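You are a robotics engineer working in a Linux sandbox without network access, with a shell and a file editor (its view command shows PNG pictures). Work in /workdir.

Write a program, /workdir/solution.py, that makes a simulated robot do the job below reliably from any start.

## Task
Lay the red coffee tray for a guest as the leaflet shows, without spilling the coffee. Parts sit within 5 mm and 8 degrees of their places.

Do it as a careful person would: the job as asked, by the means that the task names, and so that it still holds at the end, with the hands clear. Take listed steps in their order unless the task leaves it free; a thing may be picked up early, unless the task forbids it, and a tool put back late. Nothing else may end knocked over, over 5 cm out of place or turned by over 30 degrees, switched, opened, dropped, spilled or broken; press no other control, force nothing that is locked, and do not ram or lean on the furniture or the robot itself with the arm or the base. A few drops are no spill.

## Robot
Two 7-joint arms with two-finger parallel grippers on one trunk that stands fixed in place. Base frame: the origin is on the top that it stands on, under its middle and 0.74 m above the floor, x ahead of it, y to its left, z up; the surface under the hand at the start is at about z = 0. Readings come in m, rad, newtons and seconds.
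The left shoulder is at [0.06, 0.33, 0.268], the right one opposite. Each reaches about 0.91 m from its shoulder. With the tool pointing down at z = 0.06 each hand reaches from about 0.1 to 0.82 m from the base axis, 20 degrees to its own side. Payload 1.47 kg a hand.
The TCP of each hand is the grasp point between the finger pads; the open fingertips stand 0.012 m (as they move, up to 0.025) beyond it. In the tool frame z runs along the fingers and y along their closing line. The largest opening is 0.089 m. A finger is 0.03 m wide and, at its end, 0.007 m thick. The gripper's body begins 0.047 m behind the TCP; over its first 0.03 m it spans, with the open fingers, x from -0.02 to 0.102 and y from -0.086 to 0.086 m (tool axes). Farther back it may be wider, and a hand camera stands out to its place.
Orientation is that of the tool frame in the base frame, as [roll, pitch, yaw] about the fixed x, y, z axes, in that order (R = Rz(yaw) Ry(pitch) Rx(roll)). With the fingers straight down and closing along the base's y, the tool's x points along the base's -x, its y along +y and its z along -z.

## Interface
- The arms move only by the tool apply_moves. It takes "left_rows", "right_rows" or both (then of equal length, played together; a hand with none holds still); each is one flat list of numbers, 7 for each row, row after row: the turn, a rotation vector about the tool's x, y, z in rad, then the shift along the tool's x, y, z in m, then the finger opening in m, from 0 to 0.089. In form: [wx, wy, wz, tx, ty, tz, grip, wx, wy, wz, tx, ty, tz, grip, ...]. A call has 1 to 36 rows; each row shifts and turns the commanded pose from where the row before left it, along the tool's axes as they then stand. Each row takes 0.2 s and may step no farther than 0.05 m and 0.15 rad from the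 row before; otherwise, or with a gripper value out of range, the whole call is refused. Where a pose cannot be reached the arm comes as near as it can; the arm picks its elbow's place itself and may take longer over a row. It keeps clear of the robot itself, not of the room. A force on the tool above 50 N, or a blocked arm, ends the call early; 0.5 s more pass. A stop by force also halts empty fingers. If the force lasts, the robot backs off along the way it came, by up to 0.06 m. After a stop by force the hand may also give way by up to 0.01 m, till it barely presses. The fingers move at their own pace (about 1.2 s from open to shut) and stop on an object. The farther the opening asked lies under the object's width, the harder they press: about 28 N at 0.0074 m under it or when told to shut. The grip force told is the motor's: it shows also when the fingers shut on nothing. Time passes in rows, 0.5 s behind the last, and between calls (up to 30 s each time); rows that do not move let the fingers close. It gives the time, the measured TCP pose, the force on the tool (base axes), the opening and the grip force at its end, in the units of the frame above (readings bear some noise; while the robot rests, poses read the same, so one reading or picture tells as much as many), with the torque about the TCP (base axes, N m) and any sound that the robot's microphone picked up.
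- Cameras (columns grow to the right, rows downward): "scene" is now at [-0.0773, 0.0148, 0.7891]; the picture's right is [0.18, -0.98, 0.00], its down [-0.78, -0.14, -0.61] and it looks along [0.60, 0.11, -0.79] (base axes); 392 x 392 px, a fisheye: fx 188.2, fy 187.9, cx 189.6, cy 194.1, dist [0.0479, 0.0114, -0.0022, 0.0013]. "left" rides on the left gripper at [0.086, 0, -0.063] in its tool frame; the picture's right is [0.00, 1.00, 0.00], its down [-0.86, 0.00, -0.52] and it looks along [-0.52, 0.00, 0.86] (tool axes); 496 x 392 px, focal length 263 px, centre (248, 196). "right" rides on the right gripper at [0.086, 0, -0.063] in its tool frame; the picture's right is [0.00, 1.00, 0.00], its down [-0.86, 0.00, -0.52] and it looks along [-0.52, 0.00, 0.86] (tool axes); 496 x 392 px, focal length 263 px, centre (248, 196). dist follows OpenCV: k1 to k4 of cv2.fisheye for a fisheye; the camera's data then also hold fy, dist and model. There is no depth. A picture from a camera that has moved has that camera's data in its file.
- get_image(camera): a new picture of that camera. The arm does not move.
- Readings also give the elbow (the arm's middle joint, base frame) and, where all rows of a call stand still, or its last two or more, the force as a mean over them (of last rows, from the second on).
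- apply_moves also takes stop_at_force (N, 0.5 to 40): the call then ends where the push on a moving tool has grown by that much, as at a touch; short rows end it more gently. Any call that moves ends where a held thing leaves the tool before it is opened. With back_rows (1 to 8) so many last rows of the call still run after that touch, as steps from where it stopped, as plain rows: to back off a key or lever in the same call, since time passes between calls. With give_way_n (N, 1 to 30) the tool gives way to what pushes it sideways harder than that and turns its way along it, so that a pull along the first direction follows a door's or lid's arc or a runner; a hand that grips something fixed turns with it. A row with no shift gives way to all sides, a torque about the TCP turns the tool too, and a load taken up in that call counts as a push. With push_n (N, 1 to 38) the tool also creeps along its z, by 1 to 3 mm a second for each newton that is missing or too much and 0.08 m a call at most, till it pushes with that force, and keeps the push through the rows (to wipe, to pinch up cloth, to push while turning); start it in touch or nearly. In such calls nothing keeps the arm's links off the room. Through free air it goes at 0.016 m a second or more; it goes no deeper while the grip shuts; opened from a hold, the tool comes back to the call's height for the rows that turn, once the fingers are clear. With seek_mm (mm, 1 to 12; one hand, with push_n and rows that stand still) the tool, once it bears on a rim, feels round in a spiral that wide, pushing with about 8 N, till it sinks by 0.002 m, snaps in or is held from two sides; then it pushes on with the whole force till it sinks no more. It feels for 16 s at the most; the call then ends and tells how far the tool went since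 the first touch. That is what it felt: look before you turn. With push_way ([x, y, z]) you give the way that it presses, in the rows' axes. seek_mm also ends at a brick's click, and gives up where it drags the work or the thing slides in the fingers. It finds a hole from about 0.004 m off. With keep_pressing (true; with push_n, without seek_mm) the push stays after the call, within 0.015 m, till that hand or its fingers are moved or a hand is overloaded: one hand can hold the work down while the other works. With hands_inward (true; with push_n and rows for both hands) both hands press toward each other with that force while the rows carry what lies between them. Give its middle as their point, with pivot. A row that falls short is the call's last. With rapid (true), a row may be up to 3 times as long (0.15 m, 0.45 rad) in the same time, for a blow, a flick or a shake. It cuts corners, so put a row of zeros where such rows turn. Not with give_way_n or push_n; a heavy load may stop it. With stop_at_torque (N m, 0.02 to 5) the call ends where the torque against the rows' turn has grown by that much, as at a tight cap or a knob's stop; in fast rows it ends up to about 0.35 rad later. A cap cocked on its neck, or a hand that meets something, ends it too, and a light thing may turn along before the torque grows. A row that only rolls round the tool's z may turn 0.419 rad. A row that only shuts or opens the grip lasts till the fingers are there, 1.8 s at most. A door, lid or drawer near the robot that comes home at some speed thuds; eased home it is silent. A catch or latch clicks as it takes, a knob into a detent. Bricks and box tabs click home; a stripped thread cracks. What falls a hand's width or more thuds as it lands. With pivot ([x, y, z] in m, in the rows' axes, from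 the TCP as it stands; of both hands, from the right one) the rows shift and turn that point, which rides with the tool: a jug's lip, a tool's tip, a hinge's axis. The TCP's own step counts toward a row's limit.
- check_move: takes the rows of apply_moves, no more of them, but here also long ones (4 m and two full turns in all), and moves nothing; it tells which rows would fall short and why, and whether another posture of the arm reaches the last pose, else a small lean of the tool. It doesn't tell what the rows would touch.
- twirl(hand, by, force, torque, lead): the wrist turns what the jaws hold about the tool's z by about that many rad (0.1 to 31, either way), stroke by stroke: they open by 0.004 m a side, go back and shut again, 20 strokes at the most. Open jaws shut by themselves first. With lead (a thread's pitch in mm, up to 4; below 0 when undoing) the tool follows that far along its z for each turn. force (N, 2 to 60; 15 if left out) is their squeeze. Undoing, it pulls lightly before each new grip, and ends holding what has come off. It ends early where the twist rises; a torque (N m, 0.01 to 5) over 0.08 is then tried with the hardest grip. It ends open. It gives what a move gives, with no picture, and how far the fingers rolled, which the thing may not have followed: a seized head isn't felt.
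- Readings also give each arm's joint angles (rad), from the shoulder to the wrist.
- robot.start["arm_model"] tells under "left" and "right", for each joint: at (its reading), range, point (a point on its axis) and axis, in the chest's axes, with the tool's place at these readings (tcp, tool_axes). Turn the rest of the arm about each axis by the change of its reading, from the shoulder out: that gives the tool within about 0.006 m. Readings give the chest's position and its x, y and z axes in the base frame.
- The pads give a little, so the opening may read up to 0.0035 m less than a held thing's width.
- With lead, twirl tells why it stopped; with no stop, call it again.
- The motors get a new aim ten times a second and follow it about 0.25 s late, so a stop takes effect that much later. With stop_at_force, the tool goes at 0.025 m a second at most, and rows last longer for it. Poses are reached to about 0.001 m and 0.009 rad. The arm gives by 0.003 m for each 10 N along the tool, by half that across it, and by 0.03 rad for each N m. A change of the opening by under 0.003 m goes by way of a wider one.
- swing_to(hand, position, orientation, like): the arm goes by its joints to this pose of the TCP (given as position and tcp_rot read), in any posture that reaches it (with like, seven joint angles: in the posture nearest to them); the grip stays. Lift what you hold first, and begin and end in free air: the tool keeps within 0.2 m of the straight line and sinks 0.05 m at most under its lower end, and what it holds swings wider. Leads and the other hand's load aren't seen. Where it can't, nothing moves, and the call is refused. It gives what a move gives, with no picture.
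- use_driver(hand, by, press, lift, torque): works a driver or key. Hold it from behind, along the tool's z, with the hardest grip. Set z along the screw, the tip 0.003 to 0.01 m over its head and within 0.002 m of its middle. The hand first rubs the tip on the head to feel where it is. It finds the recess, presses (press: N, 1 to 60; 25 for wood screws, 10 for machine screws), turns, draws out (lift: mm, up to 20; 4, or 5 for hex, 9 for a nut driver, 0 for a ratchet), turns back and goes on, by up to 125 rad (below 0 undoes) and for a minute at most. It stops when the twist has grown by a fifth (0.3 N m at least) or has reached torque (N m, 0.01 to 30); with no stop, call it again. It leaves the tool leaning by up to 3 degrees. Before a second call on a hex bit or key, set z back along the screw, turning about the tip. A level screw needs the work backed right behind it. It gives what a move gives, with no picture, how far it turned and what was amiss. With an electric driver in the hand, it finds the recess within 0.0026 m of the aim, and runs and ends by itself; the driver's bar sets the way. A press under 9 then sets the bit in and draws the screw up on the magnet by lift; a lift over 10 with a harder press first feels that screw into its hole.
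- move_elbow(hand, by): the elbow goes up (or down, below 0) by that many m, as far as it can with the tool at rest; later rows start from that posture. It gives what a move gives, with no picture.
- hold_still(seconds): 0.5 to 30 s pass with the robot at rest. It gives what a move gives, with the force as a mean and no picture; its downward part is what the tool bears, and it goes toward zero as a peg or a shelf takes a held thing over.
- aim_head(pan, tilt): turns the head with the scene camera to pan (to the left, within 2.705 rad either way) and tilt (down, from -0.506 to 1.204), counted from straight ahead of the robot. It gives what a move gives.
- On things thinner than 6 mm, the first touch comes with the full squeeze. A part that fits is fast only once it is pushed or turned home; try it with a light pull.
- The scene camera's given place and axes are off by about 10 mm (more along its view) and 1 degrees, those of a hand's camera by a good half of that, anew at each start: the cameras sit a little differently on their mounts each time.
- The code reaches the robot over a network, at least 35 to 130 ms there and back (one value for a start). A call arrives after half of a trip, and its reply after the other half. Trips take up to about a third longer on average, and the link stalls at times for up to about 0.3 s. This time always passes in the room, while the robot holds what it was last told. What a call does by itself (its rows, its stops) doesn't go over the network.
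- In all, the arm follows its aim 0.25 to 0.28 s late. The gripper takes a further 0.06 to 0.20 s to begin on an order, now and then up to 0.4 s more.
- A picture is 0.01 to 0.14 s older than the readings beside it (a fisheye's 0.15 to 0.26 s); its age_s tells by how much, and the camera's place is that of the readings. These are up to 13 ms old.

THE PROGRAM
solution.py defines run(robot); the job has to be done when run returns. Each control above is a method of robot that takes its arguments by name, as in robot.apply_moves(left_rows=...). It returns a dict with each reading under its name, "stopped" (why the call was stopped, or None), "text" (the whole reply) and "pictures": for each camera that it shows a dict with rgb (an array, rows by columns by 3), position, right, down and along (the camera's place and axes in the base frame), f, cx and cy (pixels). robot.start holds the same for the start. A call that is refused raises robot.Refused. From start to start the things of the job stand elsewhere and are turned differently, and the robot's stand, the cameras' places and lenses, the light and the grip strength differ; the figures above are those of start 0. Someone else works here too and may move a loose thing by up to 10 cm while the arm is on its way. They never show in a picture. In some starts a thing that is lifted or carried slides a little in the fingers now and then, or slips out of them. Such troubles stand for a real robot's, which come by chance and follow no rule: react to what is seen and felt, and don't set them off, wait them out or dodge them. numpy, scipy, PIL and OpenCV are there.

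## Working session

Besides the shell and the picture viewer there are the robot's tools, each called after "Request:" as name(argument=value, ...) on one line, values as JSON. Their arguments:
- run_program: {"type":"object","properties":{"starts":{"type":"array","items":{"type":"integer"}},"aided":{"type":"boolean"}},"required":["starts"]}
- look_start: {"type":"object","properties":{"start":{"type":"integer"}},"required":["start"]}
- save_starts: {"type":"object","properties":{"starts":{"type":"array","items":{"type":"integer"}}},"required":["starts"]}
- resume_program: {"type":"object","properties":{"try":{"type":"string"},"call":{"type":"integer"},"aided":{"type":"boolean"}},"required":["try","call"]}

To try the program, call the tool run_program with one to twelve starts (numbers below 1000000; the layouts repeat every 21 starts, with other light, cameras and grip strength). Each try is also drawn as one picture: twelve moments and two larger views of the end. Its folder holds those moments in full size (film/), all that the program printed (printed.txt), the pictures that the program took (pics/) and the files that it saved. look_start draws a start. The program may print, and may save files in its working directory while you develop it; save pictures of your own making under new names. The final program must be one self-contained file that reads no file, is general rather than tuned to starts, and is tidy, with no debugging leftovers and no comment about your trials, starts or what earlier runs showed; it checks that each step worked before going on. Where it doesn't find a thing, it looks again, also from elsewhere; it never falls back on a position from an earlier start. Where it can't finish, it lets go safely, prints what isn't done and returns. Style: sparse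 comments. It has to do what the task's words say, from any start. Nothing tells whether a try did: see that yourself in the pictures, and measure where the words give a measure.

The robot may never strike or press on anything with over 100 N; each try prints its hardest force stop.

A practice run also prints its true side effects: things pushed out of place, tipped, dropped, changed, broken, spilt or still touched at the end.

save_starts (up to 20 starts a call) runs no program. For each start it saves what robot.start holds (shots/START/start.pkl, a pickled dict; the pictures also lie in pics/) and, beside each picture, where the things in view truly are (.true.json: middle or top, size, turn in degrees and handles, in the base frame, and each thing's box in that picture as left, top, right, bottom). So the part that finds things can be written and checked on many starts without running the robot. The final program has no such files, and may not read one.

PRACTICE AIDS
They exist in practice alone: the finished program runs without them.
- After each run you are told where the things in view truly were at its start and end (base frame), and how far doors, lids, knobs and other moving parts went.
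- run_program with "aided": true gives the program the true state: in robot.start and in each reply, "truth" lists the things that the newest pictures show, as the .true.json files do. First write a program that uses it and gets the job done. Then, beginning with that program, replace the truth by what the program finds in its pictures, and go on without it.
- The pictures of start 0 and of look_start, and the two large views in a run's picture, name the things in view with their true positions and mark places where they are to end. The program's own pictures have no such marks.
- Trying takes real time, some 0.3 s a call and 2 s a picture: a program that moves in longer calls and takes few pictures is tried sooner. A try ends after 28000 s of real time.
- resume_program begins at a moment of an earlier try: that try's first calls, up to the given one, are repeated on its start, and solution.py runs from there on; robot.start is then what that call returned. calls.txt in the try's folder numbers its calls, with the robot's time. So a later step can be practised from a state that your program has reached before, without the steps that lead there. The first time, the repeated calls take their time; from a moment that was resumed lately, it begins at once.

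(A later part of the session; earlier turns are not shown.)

```bash
cd /workdir; cat dev/p3_job.py
```

```text
# ---------------------------------------------------------------- the job

CRUISE = 0.16
LEAFLET_AREA = ((0.2, -0.14), (0.36, 0.14))
SNUG, ALLOWED = (0.0033, np.radians(5)), (0.0046, np.radians(7.5))


def over(point, yaw, height, lean=0.0):
    """The tool pose that puts the camera this high over the point, with the point clear of the fingers."""
    R = pointing_down(yaw, lean)
    camera = point * [1, 1, 0] + height * (UP + flat(0, 0, 0, yaw).R[:, 0] * np.tan(0.33 + lean))
    return Pose(camera - R @ [0.086, 0, -0.063], R)


class Job:
    def __init__(self, robot):
        self.arms = [Arm(robot, "left"), Arm(robot, "right")]
        self.active = self.arms[0]
        self.parked = set()
        self.things, self.homes = {}, {}
        self.views = []
        self.laid = set()

    def others(self, name):
        return {key: pose for key, pose in self.things.items() if key != name}

    # Getting about

    def travel(self, arm, pose, joints=None):
        """To the pose by the joints, high enough to pass over everything."""
        joints = arm.posture(pose, self.things)[0] if joints is None else joints
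        way = None
        for height in (CRUISE, 0.24, 0.32) if joints is not None else ():
            start, end = (p.at_height(max(p.p[2], height)) for p in (arm.aim, pose))
            q0, q1 = arm.solve(start, arm.joints), arm.solve(end, joints)
            if q0 is not None and q1 is not None:
                way = start, end, q1
                between = [arm.forward(q0 + s * (q1 - q0))[2] for s in np.linspace(0, 1, 20)]
                if gap(hand_shape(OPEN), between, self.things) > 0.02:
                    break
        if way is None:
            raise Halt(f"the {arm.hand} arm cannot reach {pose.p.round(2)}")
        start, end, q1 = way
        self.parked.discard(arm)
        if start.p[2] > arm.aim.p[2] + 0.003:
            arm.move(start)
        arm.swing(end, q1)
        if end.p[2] > pose.p[2] + 0.003:
            arm.move(pose)

    def park(self, arm):
        if arm not in self.parked:
            self.travel(arm, Pose(np.array([0.42, 0.02 + 0.45 * arm.side, 0.3]), pointing_down(0)))
            self.parked.add(arm)

    def use(self, arm):
        for other in self.arms:
            if other is not arm:
                self.park(other)
        self.active = arm

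    # Looking

    def vantage(self, arm, pose):
        """Joints for a look from this pose, or None where hand or arm have no room."""
        joints, ease = arm.posture(pose, self.things)
        return joints if ease > 0.005 and gap(hand_shape(OPEN), [pose], self.things) > 0.02 else None

    def look_from(self, arm, poses, count=None):
        views = []
        for pose in poses:
            joints = self.vantage(arm, pose) if len(views) != count else None
            if joints is not None:
                self.use(arm)
                self.travel(arm, pose, joints)
                views.append(arm.look())
        return views

    def survey(self, arm, yaw):
        stops = (0.3, 0.04) if arm.side > 0 else (-0.34, -0.1)
        return self.look_from(arm, [over(np.array([0.5, y, 0]), yaw * arm.side, 0.38, -0.36) for y in stops])

    def look_at(self, point):
        """Close views from two sides, by the arm at work if it can take them."""
        for arm in sorted(self.arms, key=lambda arm: arm is not self.active):
            towards = point - arm.points[0]
            bearing = np.arctan2(towards[1], towards[0])
            first = np.copysign(1, wrap(arm.aim.yaw - bearing))
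            poses = [over(point, bearing + first * turn, CRUISE + 0.064) for turn in (1.1, -1.1, 0, 2.3, -2.3)]
            poses = [pose for pose in poses if self.vantage(arm, pose) is not None]
            if len(poses) > 1:
                self.views = self.look_from(arm, poses, 2)
                return self.views
        return []

    def guesses(self, name):
        """Where the thing may be: as last known, in the latest views, then in new surveys from other sides."""
        if name in self.things:
            yield self.things[name]
        for yaw in (None, 0.0, 1.3, -1.3):
            if yaw is not None:
                self.views = [view for arm in sorted(self.arms, key=lambda arm: arm is not self.active)
                              for view in self.survey(arm, yaw)]
            for found in find(name, self.views, self.others(name))[:3]:
                yield found.pose

    def locate(self, name):
        for guess in self.guesses(name):
            views = self.look_at(guess.p)
            found = identify(name, views, guess, self.others(name)) if views else None
            report(name, found, "locate")  # DEV
            if found and found.seen > 0.5 and found.met > (0.8 if name == "stirrer" else 0.55):
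                self.things[name] = found.pose
                return
        raise Trouble(f"the {name} is not to be found")

    def still_there(self, name, views, within, others=None):
        """False where the views show that the thing is not where it is believed to be."""
        pose = self.things[name]
        found = fit(WIRES[name], views, pose, leeway(name), others or self.others(name), (3, 2, 1.5, 1))
        report(name, found, "still")  # DEV
        if found.seen < (0.12 if name == "tray" else 0.6):
            return True
        return found.met > (0.65 if name == "stirrer" else 0.28) and np.linalg.norm(found.pose.p - pose.p) < within

    def review(self, name):
        """Finds anew what has been moved around the part."""
        views, centre = self.views, self.things[name].p
        for other, pose in self.others(name).items():
            near = np.linalg.norm(pose.p - centre) < 0.2 and other in ("tray", *PLACES)
            if near and not self.still_there(other, views, 0.003 if other == "tray" else 0.006):
                self.locate(other)

    def read_leaflet(self, arm):
        for x, y, yaw in ((0.43, 0.08, 0.0), (0.47, 0.16, 0.0), (0.47, 0.0, -0.3)):
            views = self.look_from(arm, [Pose(np.array([x, y, 0.24]), pointing_down(yaw, 0.45))])
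            for found in find("leaflet", views, {}, LEAFLET_AREA):
                self.things["leaflet"] = found.pose
                return views
        raise Trouble("the leaflet is not to be found")

    def calibrate(self, arm):
        """Finds the red tray, and from its views how the hand's camera sits; returns the survey's views."""
        for yaw in (0.0, 1.3, -1.3):
            overview = self.survey(arm, yaw)
            rough = [self.things["tray"]] if "tray" in self.things else []
            for tray in rough + [found.pose for found in find("tray", overview, {})[:1] if not rough or yaw]:
                towards = tray.p - arm.points[0]
                bearing = np.arctan2(towards[1], towards[0])
                rounds = ((0, 0.27, 0), (-1.5, 0.25, -0.25), (1.2, 0.224, 0), (2.5, 0.27, 0))
                views = self.look_from(arm, [over(tray.p, bearing + turn * arm.side, *rest) for turn, *rest in rounds])
                given = arm.mount
                found = fit(WIRES["tray"], overview + views, tray, leeway("tray"), None,
                            (8, 6, 4, 3, 2, 1.5, 1, 1, 1), arm)
                report("tray", found, f"calibrate {len(views)} {((arm.mount.p - given.p) * 1000).round(1)}")  # DEV
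                if len(views) > 2 and found.met > 0.6:
                    self.things["tray"] = found.pose
                    return overview
                arm.mount = given
        raise Trouble("the red tray is not to be found")

    def get_bearings(self):
        left, right = self.arms
        page = self.read_leaflet(left)
        overview = self.calibrate(left)
        self.things["leaflet"] = identify("leaflet", page, self.things["leaflet"], None).pose
        overview += self.calibrate(right)
        for name in ("cup", "saucer", "sugar tray", "china tray", "milk", "sugar", "stirrer"):
            if name == "stirrer" and "sugar tray" in self.things:
                self.things[name] = self.things["sugar tray"] @ flat(0, RESTS["sugar tray"], PLACES[name][2])
                continue
            for found in find(name, overview, self.others(name))[:1]:
                report(name, found, "survey")  # DEV
                self.things[name] = found.pose
        for name in PLACES:
            if name not in self.things:
                self.locate(name)
        self.homes = dict(self.things)

    # Handling

    def pick(self, name, plan, last_look):
        """Grips the part; returns its pose in the tool's frame."""
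        arm, jaws = plan.arm, JAWS[name]
        grip = self.things[name] @ plan.grasp
        start = backed_off(name, grip)
        near = start.shifted(UP * (overlap(name) + 0.012))
        self.use(arm)
        self.travel(arm, start.shifted(UP * 0.1), arm.solve(start.shifted(UP * 0.1), plan.joints))
        arm.grip = jaws.wide
        arm.move(near)
        arm.set_grip(jaws.wide)
        bias = arm.settle(near)
        if last_look and not self.still_there(name, [arm.look()], 0.003):
            raise Halt("it is no longer where it was")
        for pose in [start, grip] if name == "saucer" else [grip]:
            if arm.feel(pose.shifted(bias), 6, 0.004) and np.linalg.norm(arm.pose.p - pose.p) > 0.004:
                raise Halt("the fingers met something")
        arm.set_grip(0.0)
        if abs(arm.width - jaws.held) > 0.0035:
            raise Halt("the fingers did not close on it")
        held, measured = plan.grasp.inverse(), arm.pose.into(self.things[name].p)
        return Pose(measured if name == "saucer" else np.array([measured[0], held.p[1], measured[2]]), held.R)

    def carry(self, name, plan, held):
        arm, grasp = plan.arm, held.inverse()
        arm.move(plan.route([0])[0] @ grasp, 0.012)
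        arm.follow(lambda shares: [pose @ grasp for pose in plan.route(shares)], 0.022 if name == "cup" else 0.028)
        if abs(arm.width - JAWS[name].held) > 0.004:
            raise Slip("it is no longer between the fingers")
        if not self.still_there("tray", [arm.look()], 0.004, {**self.others("tray"), name: arm.pose @ held}):
            raise Halt("the tray is no longer where it was")

    def put(self, name, arm, end, held):
        """Lowers the part until it stands."""
        place = end @ held.inverse()
        if name == "saucer":
            place = place.shifted(0.002 * place.R[:, 2] * [1, 1, 0])
        low = place.shifted(UP * (0.03 if name == "saucer" else 0.013))
        arm.move(low, 0.012)
        bias = arm.settle(low, held.p)
        force, beyond = {"saucer": (9, 0.0), "cup": (5, 0.008), "stirrer": (3, -0.0005)}.get(name, (3, 0.008))
        arm.feel(place.shifted(bias - UP * beyond), force, 0.003 if name == "saucer" else 0.0015)

    def withdraw(self, name, arm):
        if arm.grip == 0 and arm.width > 0.002:
            arm.set_grip(max(JAWS[name].loose, min(arm.width + 0.008, OPEN)))
        if name == "saucer":
            arm.move(backed_off(name, arm.aim), 0.006)
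        arm.move(arm.aim.shifted(UP * (overlap(name) + 0.014)), 0.01)
        if arm.aim.p[2] < 0.13:
            arm.move(arm.aim.at_height(0.13))
        arm.grip = OPEN
        arm.move(arm.aim.at_height(max(CRUISE, arm.aim.p[2])))
        arm.set_grip(OPEN)

    def put_back(self, name, plan, held):
        """Returns the part along its route; where that is barred too, sets it down on the spot."""
        arm, grasp = plan.arm, held.inverse()
        shares = np.linspace(0, 1, 50)
        gone = shares[np.argmin([np.linalg.norm((pose @ grasp).p - arm.pose.p) for pose in plan.route(shares)])]
        try:
            arm.move(plan.route([gone])[0] @ grasp, 0.012)
            arm.follow(lambda shares: [pose @ grasp for pose in plan.route(gone * (1 - shares))], 0.022)
            self.put(name, arm, self.things[name], held)
        except Slip:
            pass
        except Halt:
            arm.feel(arm.aim.shifted(-UP * (arm.pose @ held).p[2]), 5)

    def shift(self, name, goal, last_look=True):
        """One try at taking the part to the goal; afterwards its pose is a guess."""
        route = (name, self.arms, self.things[name], goal, self.others(name))
        chosen = plan(*route) or plan_in_two(*route)
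        if not chosen:
            raise Trouble(f"there is no way to carry the {name}")
        arm, held = chosen.arm, None
        try:
            held = self.pick(name, chosen, last_look)
            self.carry(name, chosen, held)
            self.put(name, arm, chosen.end, held)
            self.things[name] = chosen.end
        except Halt as why:
            print(f"{name}: {why}")
            if isinstance(why, Slip) and held:
                self.things[name] = flat(*((arm.pose @ held).p + self.things[name].p)[:2] / 2, FLOOR)
            elif held:
                self.put_back(name, chosen, held)
        self.withdraw(name, arm)
        return held is not None

    def place_of(self, name):
        return self.things["tray"] @ flat(*PLACES[name])

    def in_place(self, name, tolerance):
        off = self.place_of(name).inverse() @ self.things[name]
        dbg("   off", name, (off.p * 1000).round(1), np.degrees([wrap(off.yaw, PERIOD[name]), off.tilt]).round(1))  # DEV
        return np.linalg.norm(off.p) < tolerance[0] and max(abs(wrap(off.yaw, PERIOD[name])), off.tilt) < tolerance[1]

    def lay(self, name):
        LOG["now"] = name  # DEV
        self.laid.discard(name)
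        gripped, before = True, None
        for attempt in range(9):
            self.locate(name)
            self.review(name)
            if self.in_place(name, SNUG if attempt < 4 else ALLOWED):
                self.laid.add(name)
                return
            if name == "saucer" and np.linalg.norm(self.things["cup"].p - self.things[name].p) < 0.04:
                self.laid.discard("cup")
                self.shift("cup", self.homes["cup"])
                self.locate("cup")
                continue
            goal = self.place_of(name)
            if name == "cup":
                goal = goal.shifted((self.things["saucer"].p - goal.p) * [0.5, 0.5, 0])
            false_alarm = not gripped and np.linalg.norm(self.things[name].p - before) < 0.002
            before = self.things[name].p
            gripped = self.shift(name, goal, last_look=not false_alarm)
        raise Trouble(f"the {name} will not sit in its place")

    def inspect(self):
        """Looks the tray over, and strikes out what is not in its place."""
        LOG["now"] = "inspect"  # DEV
        self.locate("tray")
        views = self.views
        for name in PLACES:
            found = identify(name, views, self.things[name], self.others(name))
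            report(name, found, "inspect")  # DEV
            if found.seen > 0.5 and found.met > 0.7:
                self.things[name] = found.pose
            else:
                self.locate(name)
            if not self.in_place(name, ALLOWED):
                self.laid.discard(name)

    def work(self):
        self.get_bearings()
        for _ in range(3):
            for name in PLACES:
                if name not in self.laid:
                    self.lay(name)
            self.inspect()
            if len(self.laid) == len(PLACES):
                return

    def stand_clear(self):
        for arm in self.arms:
            try:
                if arm.grip == 0 and arm.width > 0.002:
                    arm.feel(arm.aim.at_height(0.025), 5)
                    arm.set_grip(min(arm.width + 0.012, OPEN))
                self.park(arm)
            except Halt as why:
                print(f"The {arm.hand} hand is not parked: {why}")


def run(robot):
    job = Job(robot)
    try:
        job.work()
    except Trouble as why:
        print(f"Stopped: {why}")
    finally:
        job.stand_clear()
        finish()  # DEV
    missing = [name for name in PLACES if name not in job.laid]
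    print(f"Not laid: {', '.join(missing)}." if missing else "The tray is laid.")
```

```bash
cd /workdir; cat dev/mk.sh; cat dev/p1_motion.py; cat dev/p0_dev.py
```

```text
#!/bin/bash
# mk.sh dev [extra] | final
cd /workdir/dev
if [ "$1" = final ]; then cat p1_motion.py v0.py v1.py p2_plan.py p3_job.py | grep -v '# DEV$' > ../solution.py
else cat p1_motion.py p0_dev.py v0.py v1.py p2_plan.py p3_job.py $2 > ../solution.py; fi
python3 -c "import ast;ast.parse(open('../solution.py').read())"; python3 -m pyflakes ../solution.py 2>/dev/null; wc -l ../solution.py
"""Lays the red coffee tray as its leaflet shows: saucer, cup, milk pot, sugar pot, stirrer."""
from collections import namedtuple
from functools import partial

import cv2
import numpy as np
from scipy.spatial.transform import Rotation

UP = np.array([0.0, 0.0, 1.0])
FLOOR = 0.005
OPEN = 0.089

# The leaflet's view from above, in the tray's frame: x, y, height of the foot, turn.
PLACES = {
    "saucer": (-0.028, 0.018, FLOOR, 0.0),
    "cup": (-0.028, 0.018, FLOOR + 0.004, np.radians(-40)),
    "milk": (0.068, 0.056, FLOOR, 0.0),
    "sugar": (0.068, -0.012, FLOOR, 0.0),
    "stirrer": (0.0, -0.066, 0.019, 0.0),
}
# Turn after which a part looks the same again; 0 for a round one.
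PERIOD = {"saucer": 0.0, "cup": 2 * np.pi, "milk": 2 * np.pi, "sugar": 0.0, "stirrer": np.pi}
ROUND = {"saucer": (0.065, 0.020), "cup": (0.042, 0.069), "milk": (0.017, 0.048), "sugar": (0.017, 0.034)}
TRAYS = {"tray": (0.100, 0.090), "china tray": (0.100, 0.140), "sugar tray": (0.100, 0.100)}
RESTS = {"tray": -0.066, "sugar tray": -0.055}
LEAFLET = (0.21, 0.306, np.radians(30))  # half width, length of the face, lean


class Trouble(Exception):
    """The job cannot go on."""


class Halt(Trouble):
    """A move ended early."""


class Slip(Halt):
    """The part left the fingers."""


class Pose(namedtuple("Pose", "p R")):
    def __matmul__(self, other):
        return Pose(self.p + self.R @ other.p, self.R @ other.R)

    def inverse(self):
        return Pose(-self.R.T @ self.p, self.R.T)

    def out(self, points):
        return np.asarray(points) @ self.R.T + self.p

    def into(self, points):
        return (np.asarray(points) - self.p) @ self.R

    def shifted(self, by):
        return Pose(self.p + by, self.R)

    def at_height(self, z):
        return self.shifted(UP * (z - self.p[2]))

    def levelled(self):
        return flat(*self.p, self.yaw)

    @property
    def yaw(self):
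        return np.arctan2(self.R[1, 0], self.R[0, 0])

    @property
    def tilt(self):
        return np.arccos(np.clip(self.R[2, 2], -1, 1))


def rot(v):
    return cv2.Rodrigues(np.asarray(v, float))[0]


def rotvec(R):
    return Rotation.from_matrix(R).as_rotvec()


def unit(vectors):
    return vectors / np.sqrt(np.einsum("...i,...i", vectors, vectors))[..., None]


def flat(x, y, z=0.0, yaw=0.0):
    return Pose(np.array([x, y, z], float), rot(UP * yaw))


def pointing_down(yaw, lean=0.0):
    return rot(UP * yaw) @ np.diag([1.0, -1.0, -1.0]) @ rot([0, -lean, 0])


def wrap(angle, period=2 * np.pi):
    return (angle + period / 2) % period - period / 2 if period else 0.0 * angle


def circle(radius, z, n):
    a = np.arange(n) * 2 * np.pi / n
    return np.column_stack([radius * np.cos(a), radius * np.sin(a), np.full(n, z)])


def line(a, b, shares):
    turn = rotvec(b.R @ a.R.T)
    return [Pose(a.p + s * (b.p - a.p), rot(s * turn) @ a.R) for s in shares]


# ---------------------------------------------------------------- clearances

def tip(width):
    """How far the fingertips stand beyond the TCP at this opening."""
    return np.sqrt(0.055 ** 2 - (width / 2 - 0.009) ** 2) - 0.030


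def hand_shape(width):
    """Spheres (x, y, z, radius) in the tool frame that cover fingers, body and camera."""
    w, t = width / 2, tip(width)
    half = [(x, w + y, t - z, 0) for x in (-0.016, -0.008, 0, 0.008, 0.016)
            for y, z in ((0, 0), (0.007, 0), (0.012, 0.011), (0.012, 0.02), (0.012, 0.03), (0.017, 0.04))]
    half += [(x, w + y, t - z, 0) for x in (-0.012, 0.012)
             for y, z in ((0.025, 0.047), (0.034, 0.054), (0.042, 0.06), (0.05, 0.066))]
    half += [(x * s, y, z, 0) for s in (-1, 0, 1) for y in (0.0, 0.027, 0.053)
             for x, z in ((0.028, -0.048), (0.034, -0.09), (0.037, -0.14))]
    half += [(-0.056, 0.016, -0.083, 0), (-0.056, 0.016, -0.122, 0)]
    middle = [(0.09, 0, -0.074, 0.022), (0.06, 0, -0.105, 0.012), (0, 0, -0.19, 0.055), (0, 0, -0.25, 0.055)]
    return np.array(half + [(x, -y, z, r) for x, y, z, r in half] + middle)


def part_shape(name):
    if name == "stirrer":
        return np.column_stack([np.linspace(-0.07, 0.07, 15), np.zeros((15, 2))])
    radius, height = ROUND[name]
    foot = {"saucer": 0.033, "cup": 0.03}.get(name, radius)
    points = [circle(foot, 0, 12), circle(radius, height, 24), circle((foot + radius) / 2, height / 2, 16)]
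    return np.vstack(points + ([[0.067, 0, 0.045], [0.05, 0, 0.018]] if name == "cup" else []))


def outside(a, b):
    return np.hypot(np.maximum(a, 0), np.maximum(b, 0)) + np.minimum(np.maximum(a, b), 0)


def off_box(x, y, half_x, half_y, corner=0.0):
    return outside(abs(x) - half_x + corner, abs(y) - half_y + corner) - corner


def distance(points, things):
    """Distance of each point from the table, the walls and the given things."""
    d = np.minimum(points[:, 2], np.minimum(points[:, 0] + 0.17, points[:, 1] + 0.59))
    for name, pose in things.items():
        x, y, z = pose.into(points).T
        if name in TRAYS:
            edge = off_box(x, y, *TRAYS[name], 0.015)
            d = np.minimum(d, np.minimum(outside(edge, z - FLOOR), outside(abs(edge + 0.004) - 0.004, z - 0.012)))
        if name in RESTS:
            d = np.minimum(d, outside(off_box(abs(x) - 0.035, y - RESTS[name], 0.004, 0.011), z - 0.026))
        if name == "tray":
            for part, radius in (("saucer", 0.037), ("milk", 0.02), ("sugar", 0.02)):
                ring = abs(np.hypot(x - PLACES[part][0], y - PLACES[part][1]) - radius) - 0.002
                d = np.minimum(d, outside(ring, z - 0.009))
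        if name in ROUND:
            d = np.minimum(d, outside(np.hypot(x, y) - ROUND[name][0], z - ROUND[name][1]))
        if name == "cup":
            d = np.minimum(d, outside(off_box(x - 0.05, y, 0.018, 0.007), z - 0.061))
        if name == "stirrer":
            d = np.minimum(d, outside(off_box(x, y, 0.07, 0.003), z - 0.002))
        if name == "leaflet":
            half, length, lean = LEAFLET
            face = np.maximum(x * np.cos(lean) + z * np.sin(lean), -x - 0.2)
            behind = np.hypot(np.maximum(abs(x + length * np.sin(lean)) - 0.01, 0), z - length * np.cos(lean))
            over = z - length * np.cos(lean) > np.maximum(x + length * np.sin(lean), 0) * np.tan(lean)
            d = np.minimum(d, outside(np.where(over, behind, face), abs(y) - half))
    return d


def gap(spheres, poses, things):
    points = np.vstack([pose.out(spheres[:, :3]) for pose in poses])
    radii = np.tile(spheres[:, 3], len(poses)) if spheres.shape[1] > 3 else 0.0
    return (distance(points, things) - radii).min()


# ---------------------------------------------------------------- arms

class Arm:
    def __init__(self, robot, hand):
        self.robot, self.hand = robot, hand
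        model = robot.start["arm_model"][hand]
        chest = np.array(robot.start["chest position"])
        self.at, self.range = np.array(model["at"]), np.array(model["range"])
        self.points, self.axes = np.array(model["point"]) + chest, unit(np.array(model["axis"]))
        self.tool = Pose(np.array(model["tcp"]) + chest, np.array(model["tool_axes"]).T)
        self.side = np.sign(self.points[0, 1])
        self.grip = OPEN
        self.read(robot.start)
        self.aim = self.pose
        picture = robot.start["pictures"][hand]
        axes = np.column_stack([picture[key] for key in ("right", "down", "along")])
        self.mount = self.pose.inverse() @ Pose(np.array(picture["position"]), rot(rotvec(axes)))

    def read(self, reply):
        def get(key):
            return np.array(reply[f"{self.hand}_{key}"], float)
        self.pose = Pose(get("position"), Rotation.from_euler("xyz", get("tcp_rot")).as_matrix())
        self.joints, self.width = get("joint angles"), float(get("width"))
        trace(self, reply)  # DEV
        if reply.get("stopped"):
            self.aim = self.pose
            raise (Slip if "left the tool" in reply["stopped"] else Halt)(reply["stopped"])

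    def look(self):
        reply = self.robot.get_image(camera=self.hand)
        trace_shot(self, reply)  # DEV
        return View(reply["pictures"][self.hand], self)

    def forward(self, q):
        R, shift = np.eye(3), np.zeros(3)
        points, axes = np.empty((7, 3)), np.empty((7, 3))
        for i in range(7):
            points[i], axes[i] = R @ self.points[i] + shift, R @ self.axes[i]
            R = R @ rot(self.axes[i] * (q[i] - self.at[i]))
            shift = points[i] - R @ self.points[i]
        return points, axes, Pose(shift, R) @ self.tool

    def solve(self, pose, q, first=0):
        """Joints for the pose by least change from q, or None; joints before `first` stay."""
        q = np.array(q, float)
        for _ in range(30):
            points, axes, now = self.forward(q)
            miss = np.r_[pose.p - now.p, 0.3 * cv2.Rodrigues(pose.R @ now.R.T)[0].ravel()]
            if np.linalg.norm(miss) < 1e-3:
                return q
            J = np.vstack([np.cross(axes, now.p - points).T, 0.3 * axes.T])[:, first:]
            step = J.T @ np.linalg.solve(J @ J.T + 1e-4 * np.eye(6), miss)
            q[first:] += step * min(1.0, 0.4 / abs(step).max())
        return None

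    def shoulder_angles(self, bearing, things):
        """Angles to try for the first joint. The shoulder's housing must not swing past a near leaflet corner."""
        sweep = circle(0.14, -0.03, 36) + self.points[0]
        if self.joints[0] < -0.5 and ("leaflet" not in things or distance(sweep, things).min() < 0):
            return -1.6, -2.0, -2.4
        return max(bearing, 0.6) + np.array([0, 0.35, -0.25, 0.7])

    def posture(self, pose, things):
        """Elbow-up joints for the pose, and their ease."""
        wrist = pose.p - 0.25 * pose.R[:, 2] - self.points[0]
        bearing = -self.side * np.arctan2(wrist[1], wrist[0])
        best = None, -1.0
        for first in self.shoulder_angles(bearing, things):
            q = np.array([first, 0.1 * np.cos(bearing - first), bearing - first, 1.8, 0.0, 1.3, 0.0])
            rest = self.forward(q)[2].R.T @ pose.R
            q[6] = -self.side * np.arctan2(rest[1, 0] - rest[0, 1], rest[0, 0] + rest[1, 1])
            q = self.solve(pose, q, first=1)
            if q is not None:
                q[6] = wrap(q[6])
                best = max(best, (q, self.ease(q, things)), key=lambda pair: pair[1])
            if best[1] > 0.02:
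                break
        return best

    def ease(self, q, things):
        """Above 0 where the posture is clear of things, joint limits and singular poses."""
        points, axes, _ = self.forward(q)
        shoulder, elbow, wrist = points[1], points[3], points[5]
        upper, inward = unit(points[2] - shoulder), -self.side * axes[1]
        spheres = [(*(shoulder + upper * s + inward * t), 0.052)
                   for s, t in ((0, 0.04), (0, 0.085), (0.05, 0.085), (0.1, 0.08), (0.14, 0.06), (0.14, 0), (0.2, 0))]
        spheres += [(*(elbow + (wrist - elbow) * s), 0.075) for s in (0.0, 0.25, 0.5, 0.75, 1.0)]
        spheres = np.array(spheres)
        room = (distance(spheres[:, :3], things) - spheres[:, 3]).min()
        limits = np.minimum(q - self.range[:, 0], self.range[:, 1] - q).min() - 0.12
        return min(room, 0.1 * limits, 0.1 * (q[3] - 0.6), 0.1 * (q[5] - 0.15))

    def manages(self, q, poses, things):
        """Whether the arm gets from q through the poses in straight moves."""
        for pose in poses:
            q = self.solve(pose, q)
            if q is None or self.ease(q, things) < 0.002:
                return False
        return True

    def swing(self, pose, q):
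        angles = Rotation.from_matrix(pose.R).as_euler("xyz")
        try:
            reply = self.robot.swing_to(hand=self.hand, position=pose.p.tolist(),
                                        orientation=angles.tolist(), like=q.tolist())
        except self.robot.Refused as why:
            raise Halt(f"the {self.hand} arm finds no way: {why}")
        self.aim = pose
        self.read(reply)

    def play(self, poses, **options):
        """Runs through the poses, a row each."""
        rows = []
        for pose in poses:
            step = self.aim.inverse() @ pose
            rows += [float(v) for v in (*rotvec(step.R), *step.p, self.grip)]
            self.aim = pose
        self.read(self.robot.apply_moves(**{f"{self.hand}_rows": rows}, **options))

    def follow(self, path, step):
        """Runs along path(shares), starting and ending each call softly."""
        probes = path(np.linspace(0, 1, 21))
        strides = [a.inverse() @ b for a, b in zip(probes, probes[1:])]
        rows = 32 * max(max(np.linalg.norm(s.p) / step, np.linalg.norm(rotvec(s.R)) / 0.14, 1e-3) for s in strides)
        calls = int(np.ceil(rows / 36))
        soft = (1 - np.cos(np.linspace(0, np.pi, int(np.ceil(rows / calls)) + 1)[1:])) / 2
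        for call in range(calls):
            self.play(path((call + soft) / calls))

    def move(self, pose, step=0.04):
        self.follow(partial(line, self.aim, pose), step)

    def feel(self, pose, force, step=0.003):
        """A slow straight move that ends at a touch; true where it touched something."""
        rows = min(int(np.linalg.norm(pose.p - self.aim.p) / step) + 2, 36)
        try:
            self.play(line(self.aim, pose, np.linspace(0, 1, rows + 1)[1:]), stop_at_force=force)
        except Slip:
            raise
        except Halt:
            return True
        return False

    def set_grip(self, width):
        self.grip = width
        self.play([self.aim])

    def settle(self, pose, point=(0.0, 0.0, 0.0)):
        """Brings a point of the tool to where it lies in the pose; returns what the aim had to add."""
        for gain in (0.8, 0.6, 0.4):
            miss = pose.out(point) - self.pose.out(point)
            if np.linalg.norm(miss * [1, 1, 0.5]) < 0.0006:
                break
            self.play([self.aim.shifted(gain * np.clip(miss, -0.005, 0.005))])
        return self.aim.p - pose.p


# dev helpers
import pickle, sys, time
LOG = {"shots": [], "truth": {}, "lines": []}
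NAMES = {"coffee tray": "tray", "guest saucer": "saucer", "guest cup": "cup", "little milk pot": "milk", "little sugar pot": "sugar",
         "birch stirrer": "stirrer", "china tray": "china tray", "sugar tray": "sugar tray", "coffee service leaflet": "leaflet"}
np.set_printoptions(precision=4, suppress=True, linewidth=200)
def note_truth(reply):
    for t in reply.get("truth") or []:
        if t["name"] in NAMES:
            LOG["truth"][NAMES[t["name"]]] = t
def true_pose(name, t=None):
    t = t or LOG["truth"].get(name)
    if t is None: return None
    c, yaw = np.array(t["centre"]), np.radians(t["yaw"])
    if name == "leaflet":
        return flat(c[0], c[1], 0, yaw - np.pi / 2) @ flat(0.0965, 0)
    p = flat(c[0], c[1], c[2] - t["size"][2] / 2, yaw)
    return p @ flat(-0.0125, 0) if name == "cup" else p
def dbg(*a):
    LOG["lines"].append(" ".join(str(x) for x in a))
def trace(arm, reply):
    note_truth(reply)
    if not hasattr(arm, "aim"): return
    f = sys._getframe(2); who = []
    while f and len(who) < 3: who.append(f.f_code.co_name); f = f.f_back
    held = LOG.get("now"); t = LOG["truth"].get(held)
    extra = [l for l in reply["text"].split("\n") if "sound" in l or "hear" in l or "micro" in l]
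    dbg(f"{reply['t']:6.1f} {arm.hand[0]} {'<'.join(who):38s} p{arm.pose.p} e{((arm.pose.p - arm.aim.p) * 1000).round(1)} q{arm.joints.round(2)} F{np.array(reply[arm.hand + '_wrist_force'])} w{arm.width} g{reply[arm.hand + '_grasp_force']}",
        (t["centre"], t["yaw"], t["tilt"]) if t else "", (reply.get("stopped") or "")[:150], *extra)
def trace_shot(arm, reply):
    note_truth(reply)
    f = sys._getframe(2); who = []
    while f and len(who) < 3: who.append(f.f_code.co_name); f = f.f_back
    tag = str(LOG.get("now")) + " " + "<".join(who)
    LOG["shots"].append(dict(tag=tag, hand=arm.hand, p=arm.pose.p, R=arm.pose.R, width=arm.width, mount=tuple(arm.mount), truth=dict(LOG["truth"])))
    dbg(f"       picture {len(LOG['shots']) - 1} {tag}")
def finish():
    pickle.dump(LOG["shots"], open("shots.pkl", "wb"))
    open("log.txt", "w").write("\n".join(LOG["lines"]) + "\n")
def report(name, found, what):
    if found is None: return dbg("   ", what, name, None)
    t = true_pose(name); e = ""
    if t is not None:
        e = f"err {((found.pose.p - t.p) * 1000).round(1)} {np.degrees(wrap(found.pose.yaw - t.yaw, PERIOD.get(name, np.pi if name == 'china tray' else 2 * np.pi))):.1f} true tilt {LOG['truth'][name]['tilt']}"
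    dbg(f"    {what} {name} p{found.pose.p} yaw {np.degrees(found.pose.yaw):.1f} tilt {np.degrees(found.pose.tilt):.1f} seen {found.seen:.2f} met {found.met:.2f}", e)
```

```bash
cd /workdir; cat dev/v0.py dev/v1.py
```

```text
# ---------------------------------------------------------------- pictures

class View:
    """A hand camera's picture as red, green, blue and blueness, set so that the table is grey and about 1."""

    def __init__(self, picture, arm):
        self.arm, self.tool = arm, arm.pose
        self.f, self.centre = picture["f"], np.array([picture["cx"], picture["cy"]]) - 0.5
        rgb = cv2.GaussianBlur(np.asarray(picture["rgb"], np.float32), (0, 0), 0.6) + 2
        dull = rgb[(rgb.max(2) < 1.5 * rgb.min(2)) & (rgb.min(2) > 35)]
        rgb /= np.median(dull, 0) if len(dull) else 100
        self.channels = np.dstack([rgb, np.maximum(rgb[..., 2] - np.maximum(rgb[..., 0], rgb[..., 1]), 0)])
        self.free = np.zeros(rgb.shape[:2], np.uint8)
        self.free[3:-30, 3:-3] = 1
        shape = hand_shape(arm.width)[:, :3]
        for side in (1, -1):
            finger = shape[(shape[:, 1] * side > 0) & (shape[:, 2] > -0.045)]
            hull = cv2.convexHull(self.pixels(self.tool.out(finger)).astype(np.int32))
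            cv2.fillConvexPoly(self.free, hull, 0)
            cv2.polylines(self.free, [hull], True, 0, 5)

    @property
    def eye(self):
        return self.tool @ self.arm.mount

    def pixels(self, points):
        p = self.eye.into(points)
        return (self.centre + self.f * p[..., :2] / np.maximum(p[..., 2:], 0.01)).astype(np.float32)

    def colours(self, pixels):
        return cv2.remap(self.channels, np.float32(pixels), None, cv2.INTER_LINEAR, borderMode=cv2.BORDER_REPLICATE)

    def shows(self, pixels):
        column, row = np.moveaxis(np.clip(pixels + 0.5, 0, np.array(self.free.shape[::-1]) - 1).astype(int), -1, 0)
        return self.free[row, column] > 0


class Wire:
    """A curve on a thing, drawn as a tube. Its outer (+1) or inner (-1) side, or both, show as an edge.

    `colour` weighs the channels in which the tube exceeds what lies beside it;
    `clear` is the contrast that counts as plain to see."""

    def __init__(self, points, radius, sides, colour, clear):
        self.points, self.radius, self.sides, self.clear = np.array(points, float), radius, sides, clear
        self.colour, self.along = np.float32(colour), np.gradient(self.points, axis=0, edge_order=2)

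    def contrast(self, view, at, across, radius, span):
        """At pixels `at`; across is a unit step there, radius and span are counted in such steps."""
        product = 1.0
        for side in self.sides:
            depths = np.maximum(radius - span, 0 if len(self.sides) > 1 else -span), radius + span
            inner, outer = (view.colours(at + across * (side * depth)) for depth in depths)
            product = product * np.maximum((inner - outer) @ self.colour, 0)
        return product ** (1 / len(self.sides)) / self.clear

    def edges(self, view, pose, reach, others):
        """For each point: whether it is in sight, the offset to its edge in pixels, the edge's contrast,
        and how that offset follows small motions of the thing and of the camera on its mount."""
        points, eye = pose.out(self.points), view.eye
        rays = eye.p - points
        seen = view.shows(view.pixels(points))
        if others:
            probes = points + unit(rays) * np.arange(0.006, 0.1, 0.006)[:, None, None]
            seen &= distance(probes.reshape(-1, 3), others).reshape(len(probes), -1).min(0) > 0.001
        found = np.zeros((len(points), 15))
        if not seen.any():
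            return found
        points, across = points[seen], unit(np.cross(self.along[seen] @ pose.R.T, rays[seen]))
        size = eye.into(points)[:, 2:] / view.f
        at = view.pixels(points)
        step = (view.pixels(points + across * size) - at)[:, None]
        radius = np.maximum(self.radius / size, 0.9 * (len(self.sides) - 1))[..., None]
        offsets = np.arange(-2 * reach - 1, 2 * reach + 1.1, 0.5)
        c = self.contrast(view, at[:, None] + step * offsets[:, None], step, radius, 0.75)
        peak = (c[:, 1:-1] >= c[:, :-2]) & (c[:, 1:-1] > c[:, 2:])
        worth = peak * np.sqrt(c[:, 1:-1]) * np.exp(-0.5 * (offsets[1:-1] / reach) ** 2)
        i, k = np.arange(len(c)), worth.argmax(1) + 1
        a, b, d = c[i, k - 1], c[i, k], c[i, k + 1]
        offset = offsets[k] + np.clip(0.25 * (a - d) / np.minimum(a - 2 * b + d, -1e-9), -0.25, 0.25)
        slopes = np.hstack([across, np.cross(points - pose.p, across),
                            -across @ view.tool.R, -np.cross(points - eye.p, across) @ view.tool.R]) / size
        found[seen] = np.column_stack([np.ones(len(c)), offset, b * peak[i, k - 1], slopes])
        return found


def outline(half_x, half_y, corner, z, n):
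    """A rounded rectangle, anticlockwise."""
    arc = circle(corner, z, 40)
    loop = np.vstack([arc[10 * k + np.arange(11) - 40] + [sx * (half_x - corner), sy * (half_y - corner), 0]
                      for k, (sx, sy) in enumerate(((1, 1), (-1, 1), (-1, -1), (1, -1)))])
    return spaced(np.vstack([loop, loop[:1]]), n + 1)[:-1]


def spaced(points, n):
    points = np.array(points, float)
    run = np.r_[0, np.cumsum(np.linalg.norm(np.diff(points, axis=0), axis=1))]
    return np.column_stack([np.interp(np.linspace(0, run[-1], n), run, column) for column in points.T])


def twist(pose, by):
    return Pose(pose.p + by[:3], rot(by[3:6]) @ pose.R)


class Fit(namedtuple("Fit", "pose seen met")):
    """A pose, the share of the thing's points that are in sight, and the share of those that lie on an edge."""

    @property
    def worth(self):
        return self.seen * self.met + 0.2 * (1 - self.seen)


def fit(wires, views, pose, leeway, others=None, reaches=(3, 2, 1.5, 1, 1, 1), arm=None):
    """Moves the pose onto the edges in the views, and the camera mount of `arm` too where one is given."""
    spread = np.r_[leeway, [0.005 if arm else 0] * 3, [0.01 if arm else 0] * 3]
    gone = np.zeros(12)
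    for reach in reaches:
        found = np.vstack([wire.edges(view, pose, reach, others) for view in views for wire in wires])
        offset, weight, slopes = found[:, 1], np.clip(2 * found[:, 2] - 0.5, 0, 1), found[:, 3:] * spread
        step = np.zeros(12)
        for scale in (reach, reach / 2, reach / 2):
            trust = 0.5 * weight / (1 + ((offset - slopes @ step) / scale) ** 2)
            step = np.linalg.solve(slopes.T * trust @ slopes + np.eye(12), slopes.T * trust @ offset - gone)
        gone += step
        pose = twist(pose, (step * spread)[:6])
        if arm:
            arm.mount = twist(arm.mount, (step * spread)[6:])
    seen, met = (column.reshape(len(views), -1).sum(0) for column in (found[:, 0], weight * (abs(offset) < 0.9)))
    return Fit(pose, np.mean(seen > 0), (met / np.maximum(seen, 1)).sum() / max((seen > 0).sum(), 1))


# ---------------------------------------------------------------- finding things

def spouted(first, last, n):
    a = np.radians(np.linspace(first, last, n))
    r = 0.01506 + 0.0037 * np.exp(-(a / 0.37) ** 2)
    return np.column_stack([r * np.cos(a), r * np.sin(a), np.full(n, 0.0481)])


def on_page(points):
    u, v = np.array(points)[:, :2].T
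    return np.column_stack([-v * np.sin(LEAFLET[2]), u, v * np.cos(LEAFLET[2])])


LIGHT, DARK, PALE, BIRCH = (0.25, 0.4, 0.35, 0), (-0.3, -0.4, -0.3, 0), (0, 0.3, 0.7, 0), (0.5, 0.7, -0.2, 0)
RED, YELLOW, BLUE, WALNUT = (0.5, -1, 0, 0), (0, 1, -1, 0), (0, 0, 0, 1), (-1, 0, 0, 0)
OUTER, BOTH = (1,), (1, -1)
# The first wire finds a thing; the others tell its turn and add to the fit.
WIRES = {
    "tray": [Wire(outline(0.093, 0.083, 0.011, 0.0075, 96), 0.0072, OUTER, RED, 0.2)] + [
        Wire(circle(radius, 0.0086, n) + [*PLACES[part][:2], 0], 0.0016, BOTH, YELLOW, 0.12)
        for part, radius, n in (("saucer", 0.0372, 48), ("milk", 0.0201, 28), ("sugar", 0.0201, 28))],
    "china tray": [Wire(outline(0.0938, 0.1338, 0.011, 0.0077, 96), 0.007, OUTER, YELLOW, 0.06)],
    "sugar tray": [Wire(outline(0.0938, 0.0938, 0.011, 0.0077, 96), 0.007, OUTER, YELLOW, 0.06)] + [
        Wire(spaced([[x, -0.066, 0.02], [x, -0.044, 0.02]], 12), 0.005, BOTH, WALNUT, 0.2) for x in (-0.035, 0.035)],
    "leaflet": [Wire(on_page(outline(0.0456, 0.041, 0.008, 0, 64) + [0.1526, 0.0683, 0]), 0, OUTER, DARK, 0.2),
                Wire(on_page(spaced([[-0.2, 0.004], [0.2, 0.004]], 32)), 0, OUTER, LIGHT, 0.1)],
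    "saucer": [Wire(circle(0.0636, 0.0195, 96), 0.001, OUTER, PALE, 0.12),
               Wire(circle(0.029, 0.0069, 24), 0.0006, BOTH, DARK, 0.04)],
    "cup": [Wire(circle(0.0392, 0.0682, 96), 0.0025, BOTH, PALE, 0.1),
            Wire(spaced([[0.046, 0, 0.0576], [0.051, 0, 0.0586], [0.056, 0, 0.057], [0.063, 0, 0.049]], 16),
                 0.0065, BOTH, PALE, 0.1)],
    "milk": [Wire(spouted(45, 315, 48), 0.0009, BOTH, LIGHT, 0.07),
             Wire(spouted(-41, 41, 20), 0.0009, BOTH, LIGHT, 0.07)],
    "sugar": [Wire(circle(0.0159, 0.0337, 48), 0.0011, BOTH, BLUE, 0.05)],
    "stirrer": [Wire(spaced([[-0.066, 0, 0.0015], [0.066, 0, 0.0015]], 36), 0.003, BOTH, BIRCH, 0.06)] + [
        Wire(spaced([[x, -0.02 * x, 0.0015], [x, 0.02 * x, 0.0015]], 12), 0, OUTER, BIRCH, 0.06) for x in (-0.07, 0.07)],
}
TABLE = ((0.25, -0.53), (0.66, 0.55))
# Grid step, heights of the foot, and turns in degrees at which the first wire is tried; then turns to add.
SEARCH = {
    "tray": (0.008, [0], range(0, 180, 6), range(0, 360, 90)),
    "china tray": (0.008, [0], range(0, 180, 5), [0]),
    "sugar tray": (0.008, [0], range(0, 90, 6), range(0, 360, 90)),
    "leaflet": (0.004, [0], range(-9, 10, 3), [0]),
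    "saucer": (0.004, [FLOOR], [0], [0]),
    "cup": (0.003, [FLOOR], [0], range(0, 360, 3)),
    "milk": (0.002, [0, FLOOR], [0], range(0, 360, 5)),
    "sugar": (0.002, [0, FLOOR], [0], [0]),
    "stirrer": (0.004, [0.004, 0.016], range(0, 180, 3), [0]),
}


def scores(wires, view, poses, span, every=1):
    """For rows of x, y, z and turn: the share of the wires' points in sight, and the contrast that they meet."""
    result = np.zeros((len(poses), 2))
    for first in range(0, len(poses), 8000):
        part = poses[first:first + 8000]
        cos, sin = np.cos(part[:, 3:]), np.sin(part[:, 3:])
        for wire in wires:
            points, along = (np.dstack([cos * x - sin * y, sin * x + cos * y, 0 * cos + z])
                             for x, y, z in (wire.points[every // 2::every].T, wire.along[every // 2::every].T))
            points += part[:, None, :3]
            across = unit(np.cross(along, view.eye.p - points))
            at = view.pixels(points)
            step, seen = (view.pixels(points + 0.001 * across) - at) * 1000, view.shows(at)
            contrast = wire.contrast(view, at, step, wire.radius, span)
            result[first:first + 8000] += np.column_stack([seen.sum(1), (seen * contrast / (contrast + 2)).sum(1)])
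    return result * every / sum(len(wire.points) for wire in wires)


def candidates(name, views, area):
    step, heights, turns, _ = SEARCH[name]
    axes = [np.arange(low, high, step) for low, high in zip(*area)] + [heights, np.radians(turns)]
    poses = np.stack(np.meshgrid(*axes), -1).reshape(-1, 4)
    wires = WIRES[name] if name == "stirrer" else WIRES[name][:1]
    middle, every = wires[0].points.mean(0), 12 if name == "stirrer" else len(wires[0].points) // 12
    kept = []
    for view in views:
        near = poses[view.shows(view.pixels(poses[:, :3] + middle))]
        seen, met = scores(wires, view, near, 0.8 * step, every).T
        kept.append(near[np.argsort(-met / (seen + 0.3))[:3000]])
    poses = np.unique(np.vstack(kept), axis=0)
    if not len(poses):
        return []
    each = [scores(wires, view, poses, 0.8 * step, 2) for view in views]
    found = []
    for tally, count in [(sum(each), 5)] + [(tally, 1) for tally in each]:
        worth = tally[:, 1] / (tally[:, 0] + 0.5)
        for _ in range(count):
            best = poses[worth.argmax()]
            worth[np.hypot(*(poses - best)[:, :2].T) < 0.015] = 0
            if all(np.hypot(*(best - other)[:2]) > 0.004 for other in found):
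                found.append(best)
    return [flat(*row) for row in found]


def leeway(name, tilt=0.0):
    """How far each of x, y, z, roll, pitch and yaw is expected to be off."""
    return [0.01, 0.01, 0.004 * (name in PLACES), tilt, tilt, 0.1 * bool(PERIOD.get(name, 1))]


def identify(name, views, pose, others):
    """Fits the thing from a rough place, trying its turns. A part is taken as level unless it plainly tilts."""
    wires, turns, tilt = WIRES[name], np.radians(SEARCH[name][3]), 0.06 * (name in PLACES)
    pose = fit(wires[:1] if len(turns) > 1 else wires, views, pose, leeway(name, tilt), others, (5, 3, 2, 1.5)).pose
    if len(turns) > 1:
        poses = np.column_stack([np.tile(pose.p, (len(turns), 1)), pose.yaw + turns])
        poses[:, :2] += wires[0].points[0, 2] * pose.R[:2, 2]
        seen, met = sum(scores(wires[1:], view, poses, 0.002) for view in views).T
        pose = pose @ flat(0, 0, 0, turns[np.argmax(met / (seen + 0.3))])
    found = fit(wires, views, pose, leeway(name, tilt), others)
    if tilt and found.pose.tilt < np.radians(3):
        return fit(wires, views, found.pose.levelled(), leeway(name), others)
    return found


def find(name, views, others, area=TABLE):
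    """The likely poses of the thing, best first."""
    found = []
    for each in sorted((identify(name, views, pose, others) for pose in candidates(name, views, area)),
                       key=lambda each: -each.worth):
        fresh = all(np.linalg.norm(each.pose.p - other.pose.p) > 0.01 for other in found)
        printed = name in PLACES and (abs(others["leaflet"].into(each.pose.p)[:2] + [0.1, 0]) < [0.108, 0.21]).all()
        if each.worth > 0.5 and fresh and not printed:
            found.append(each)
    return found
```

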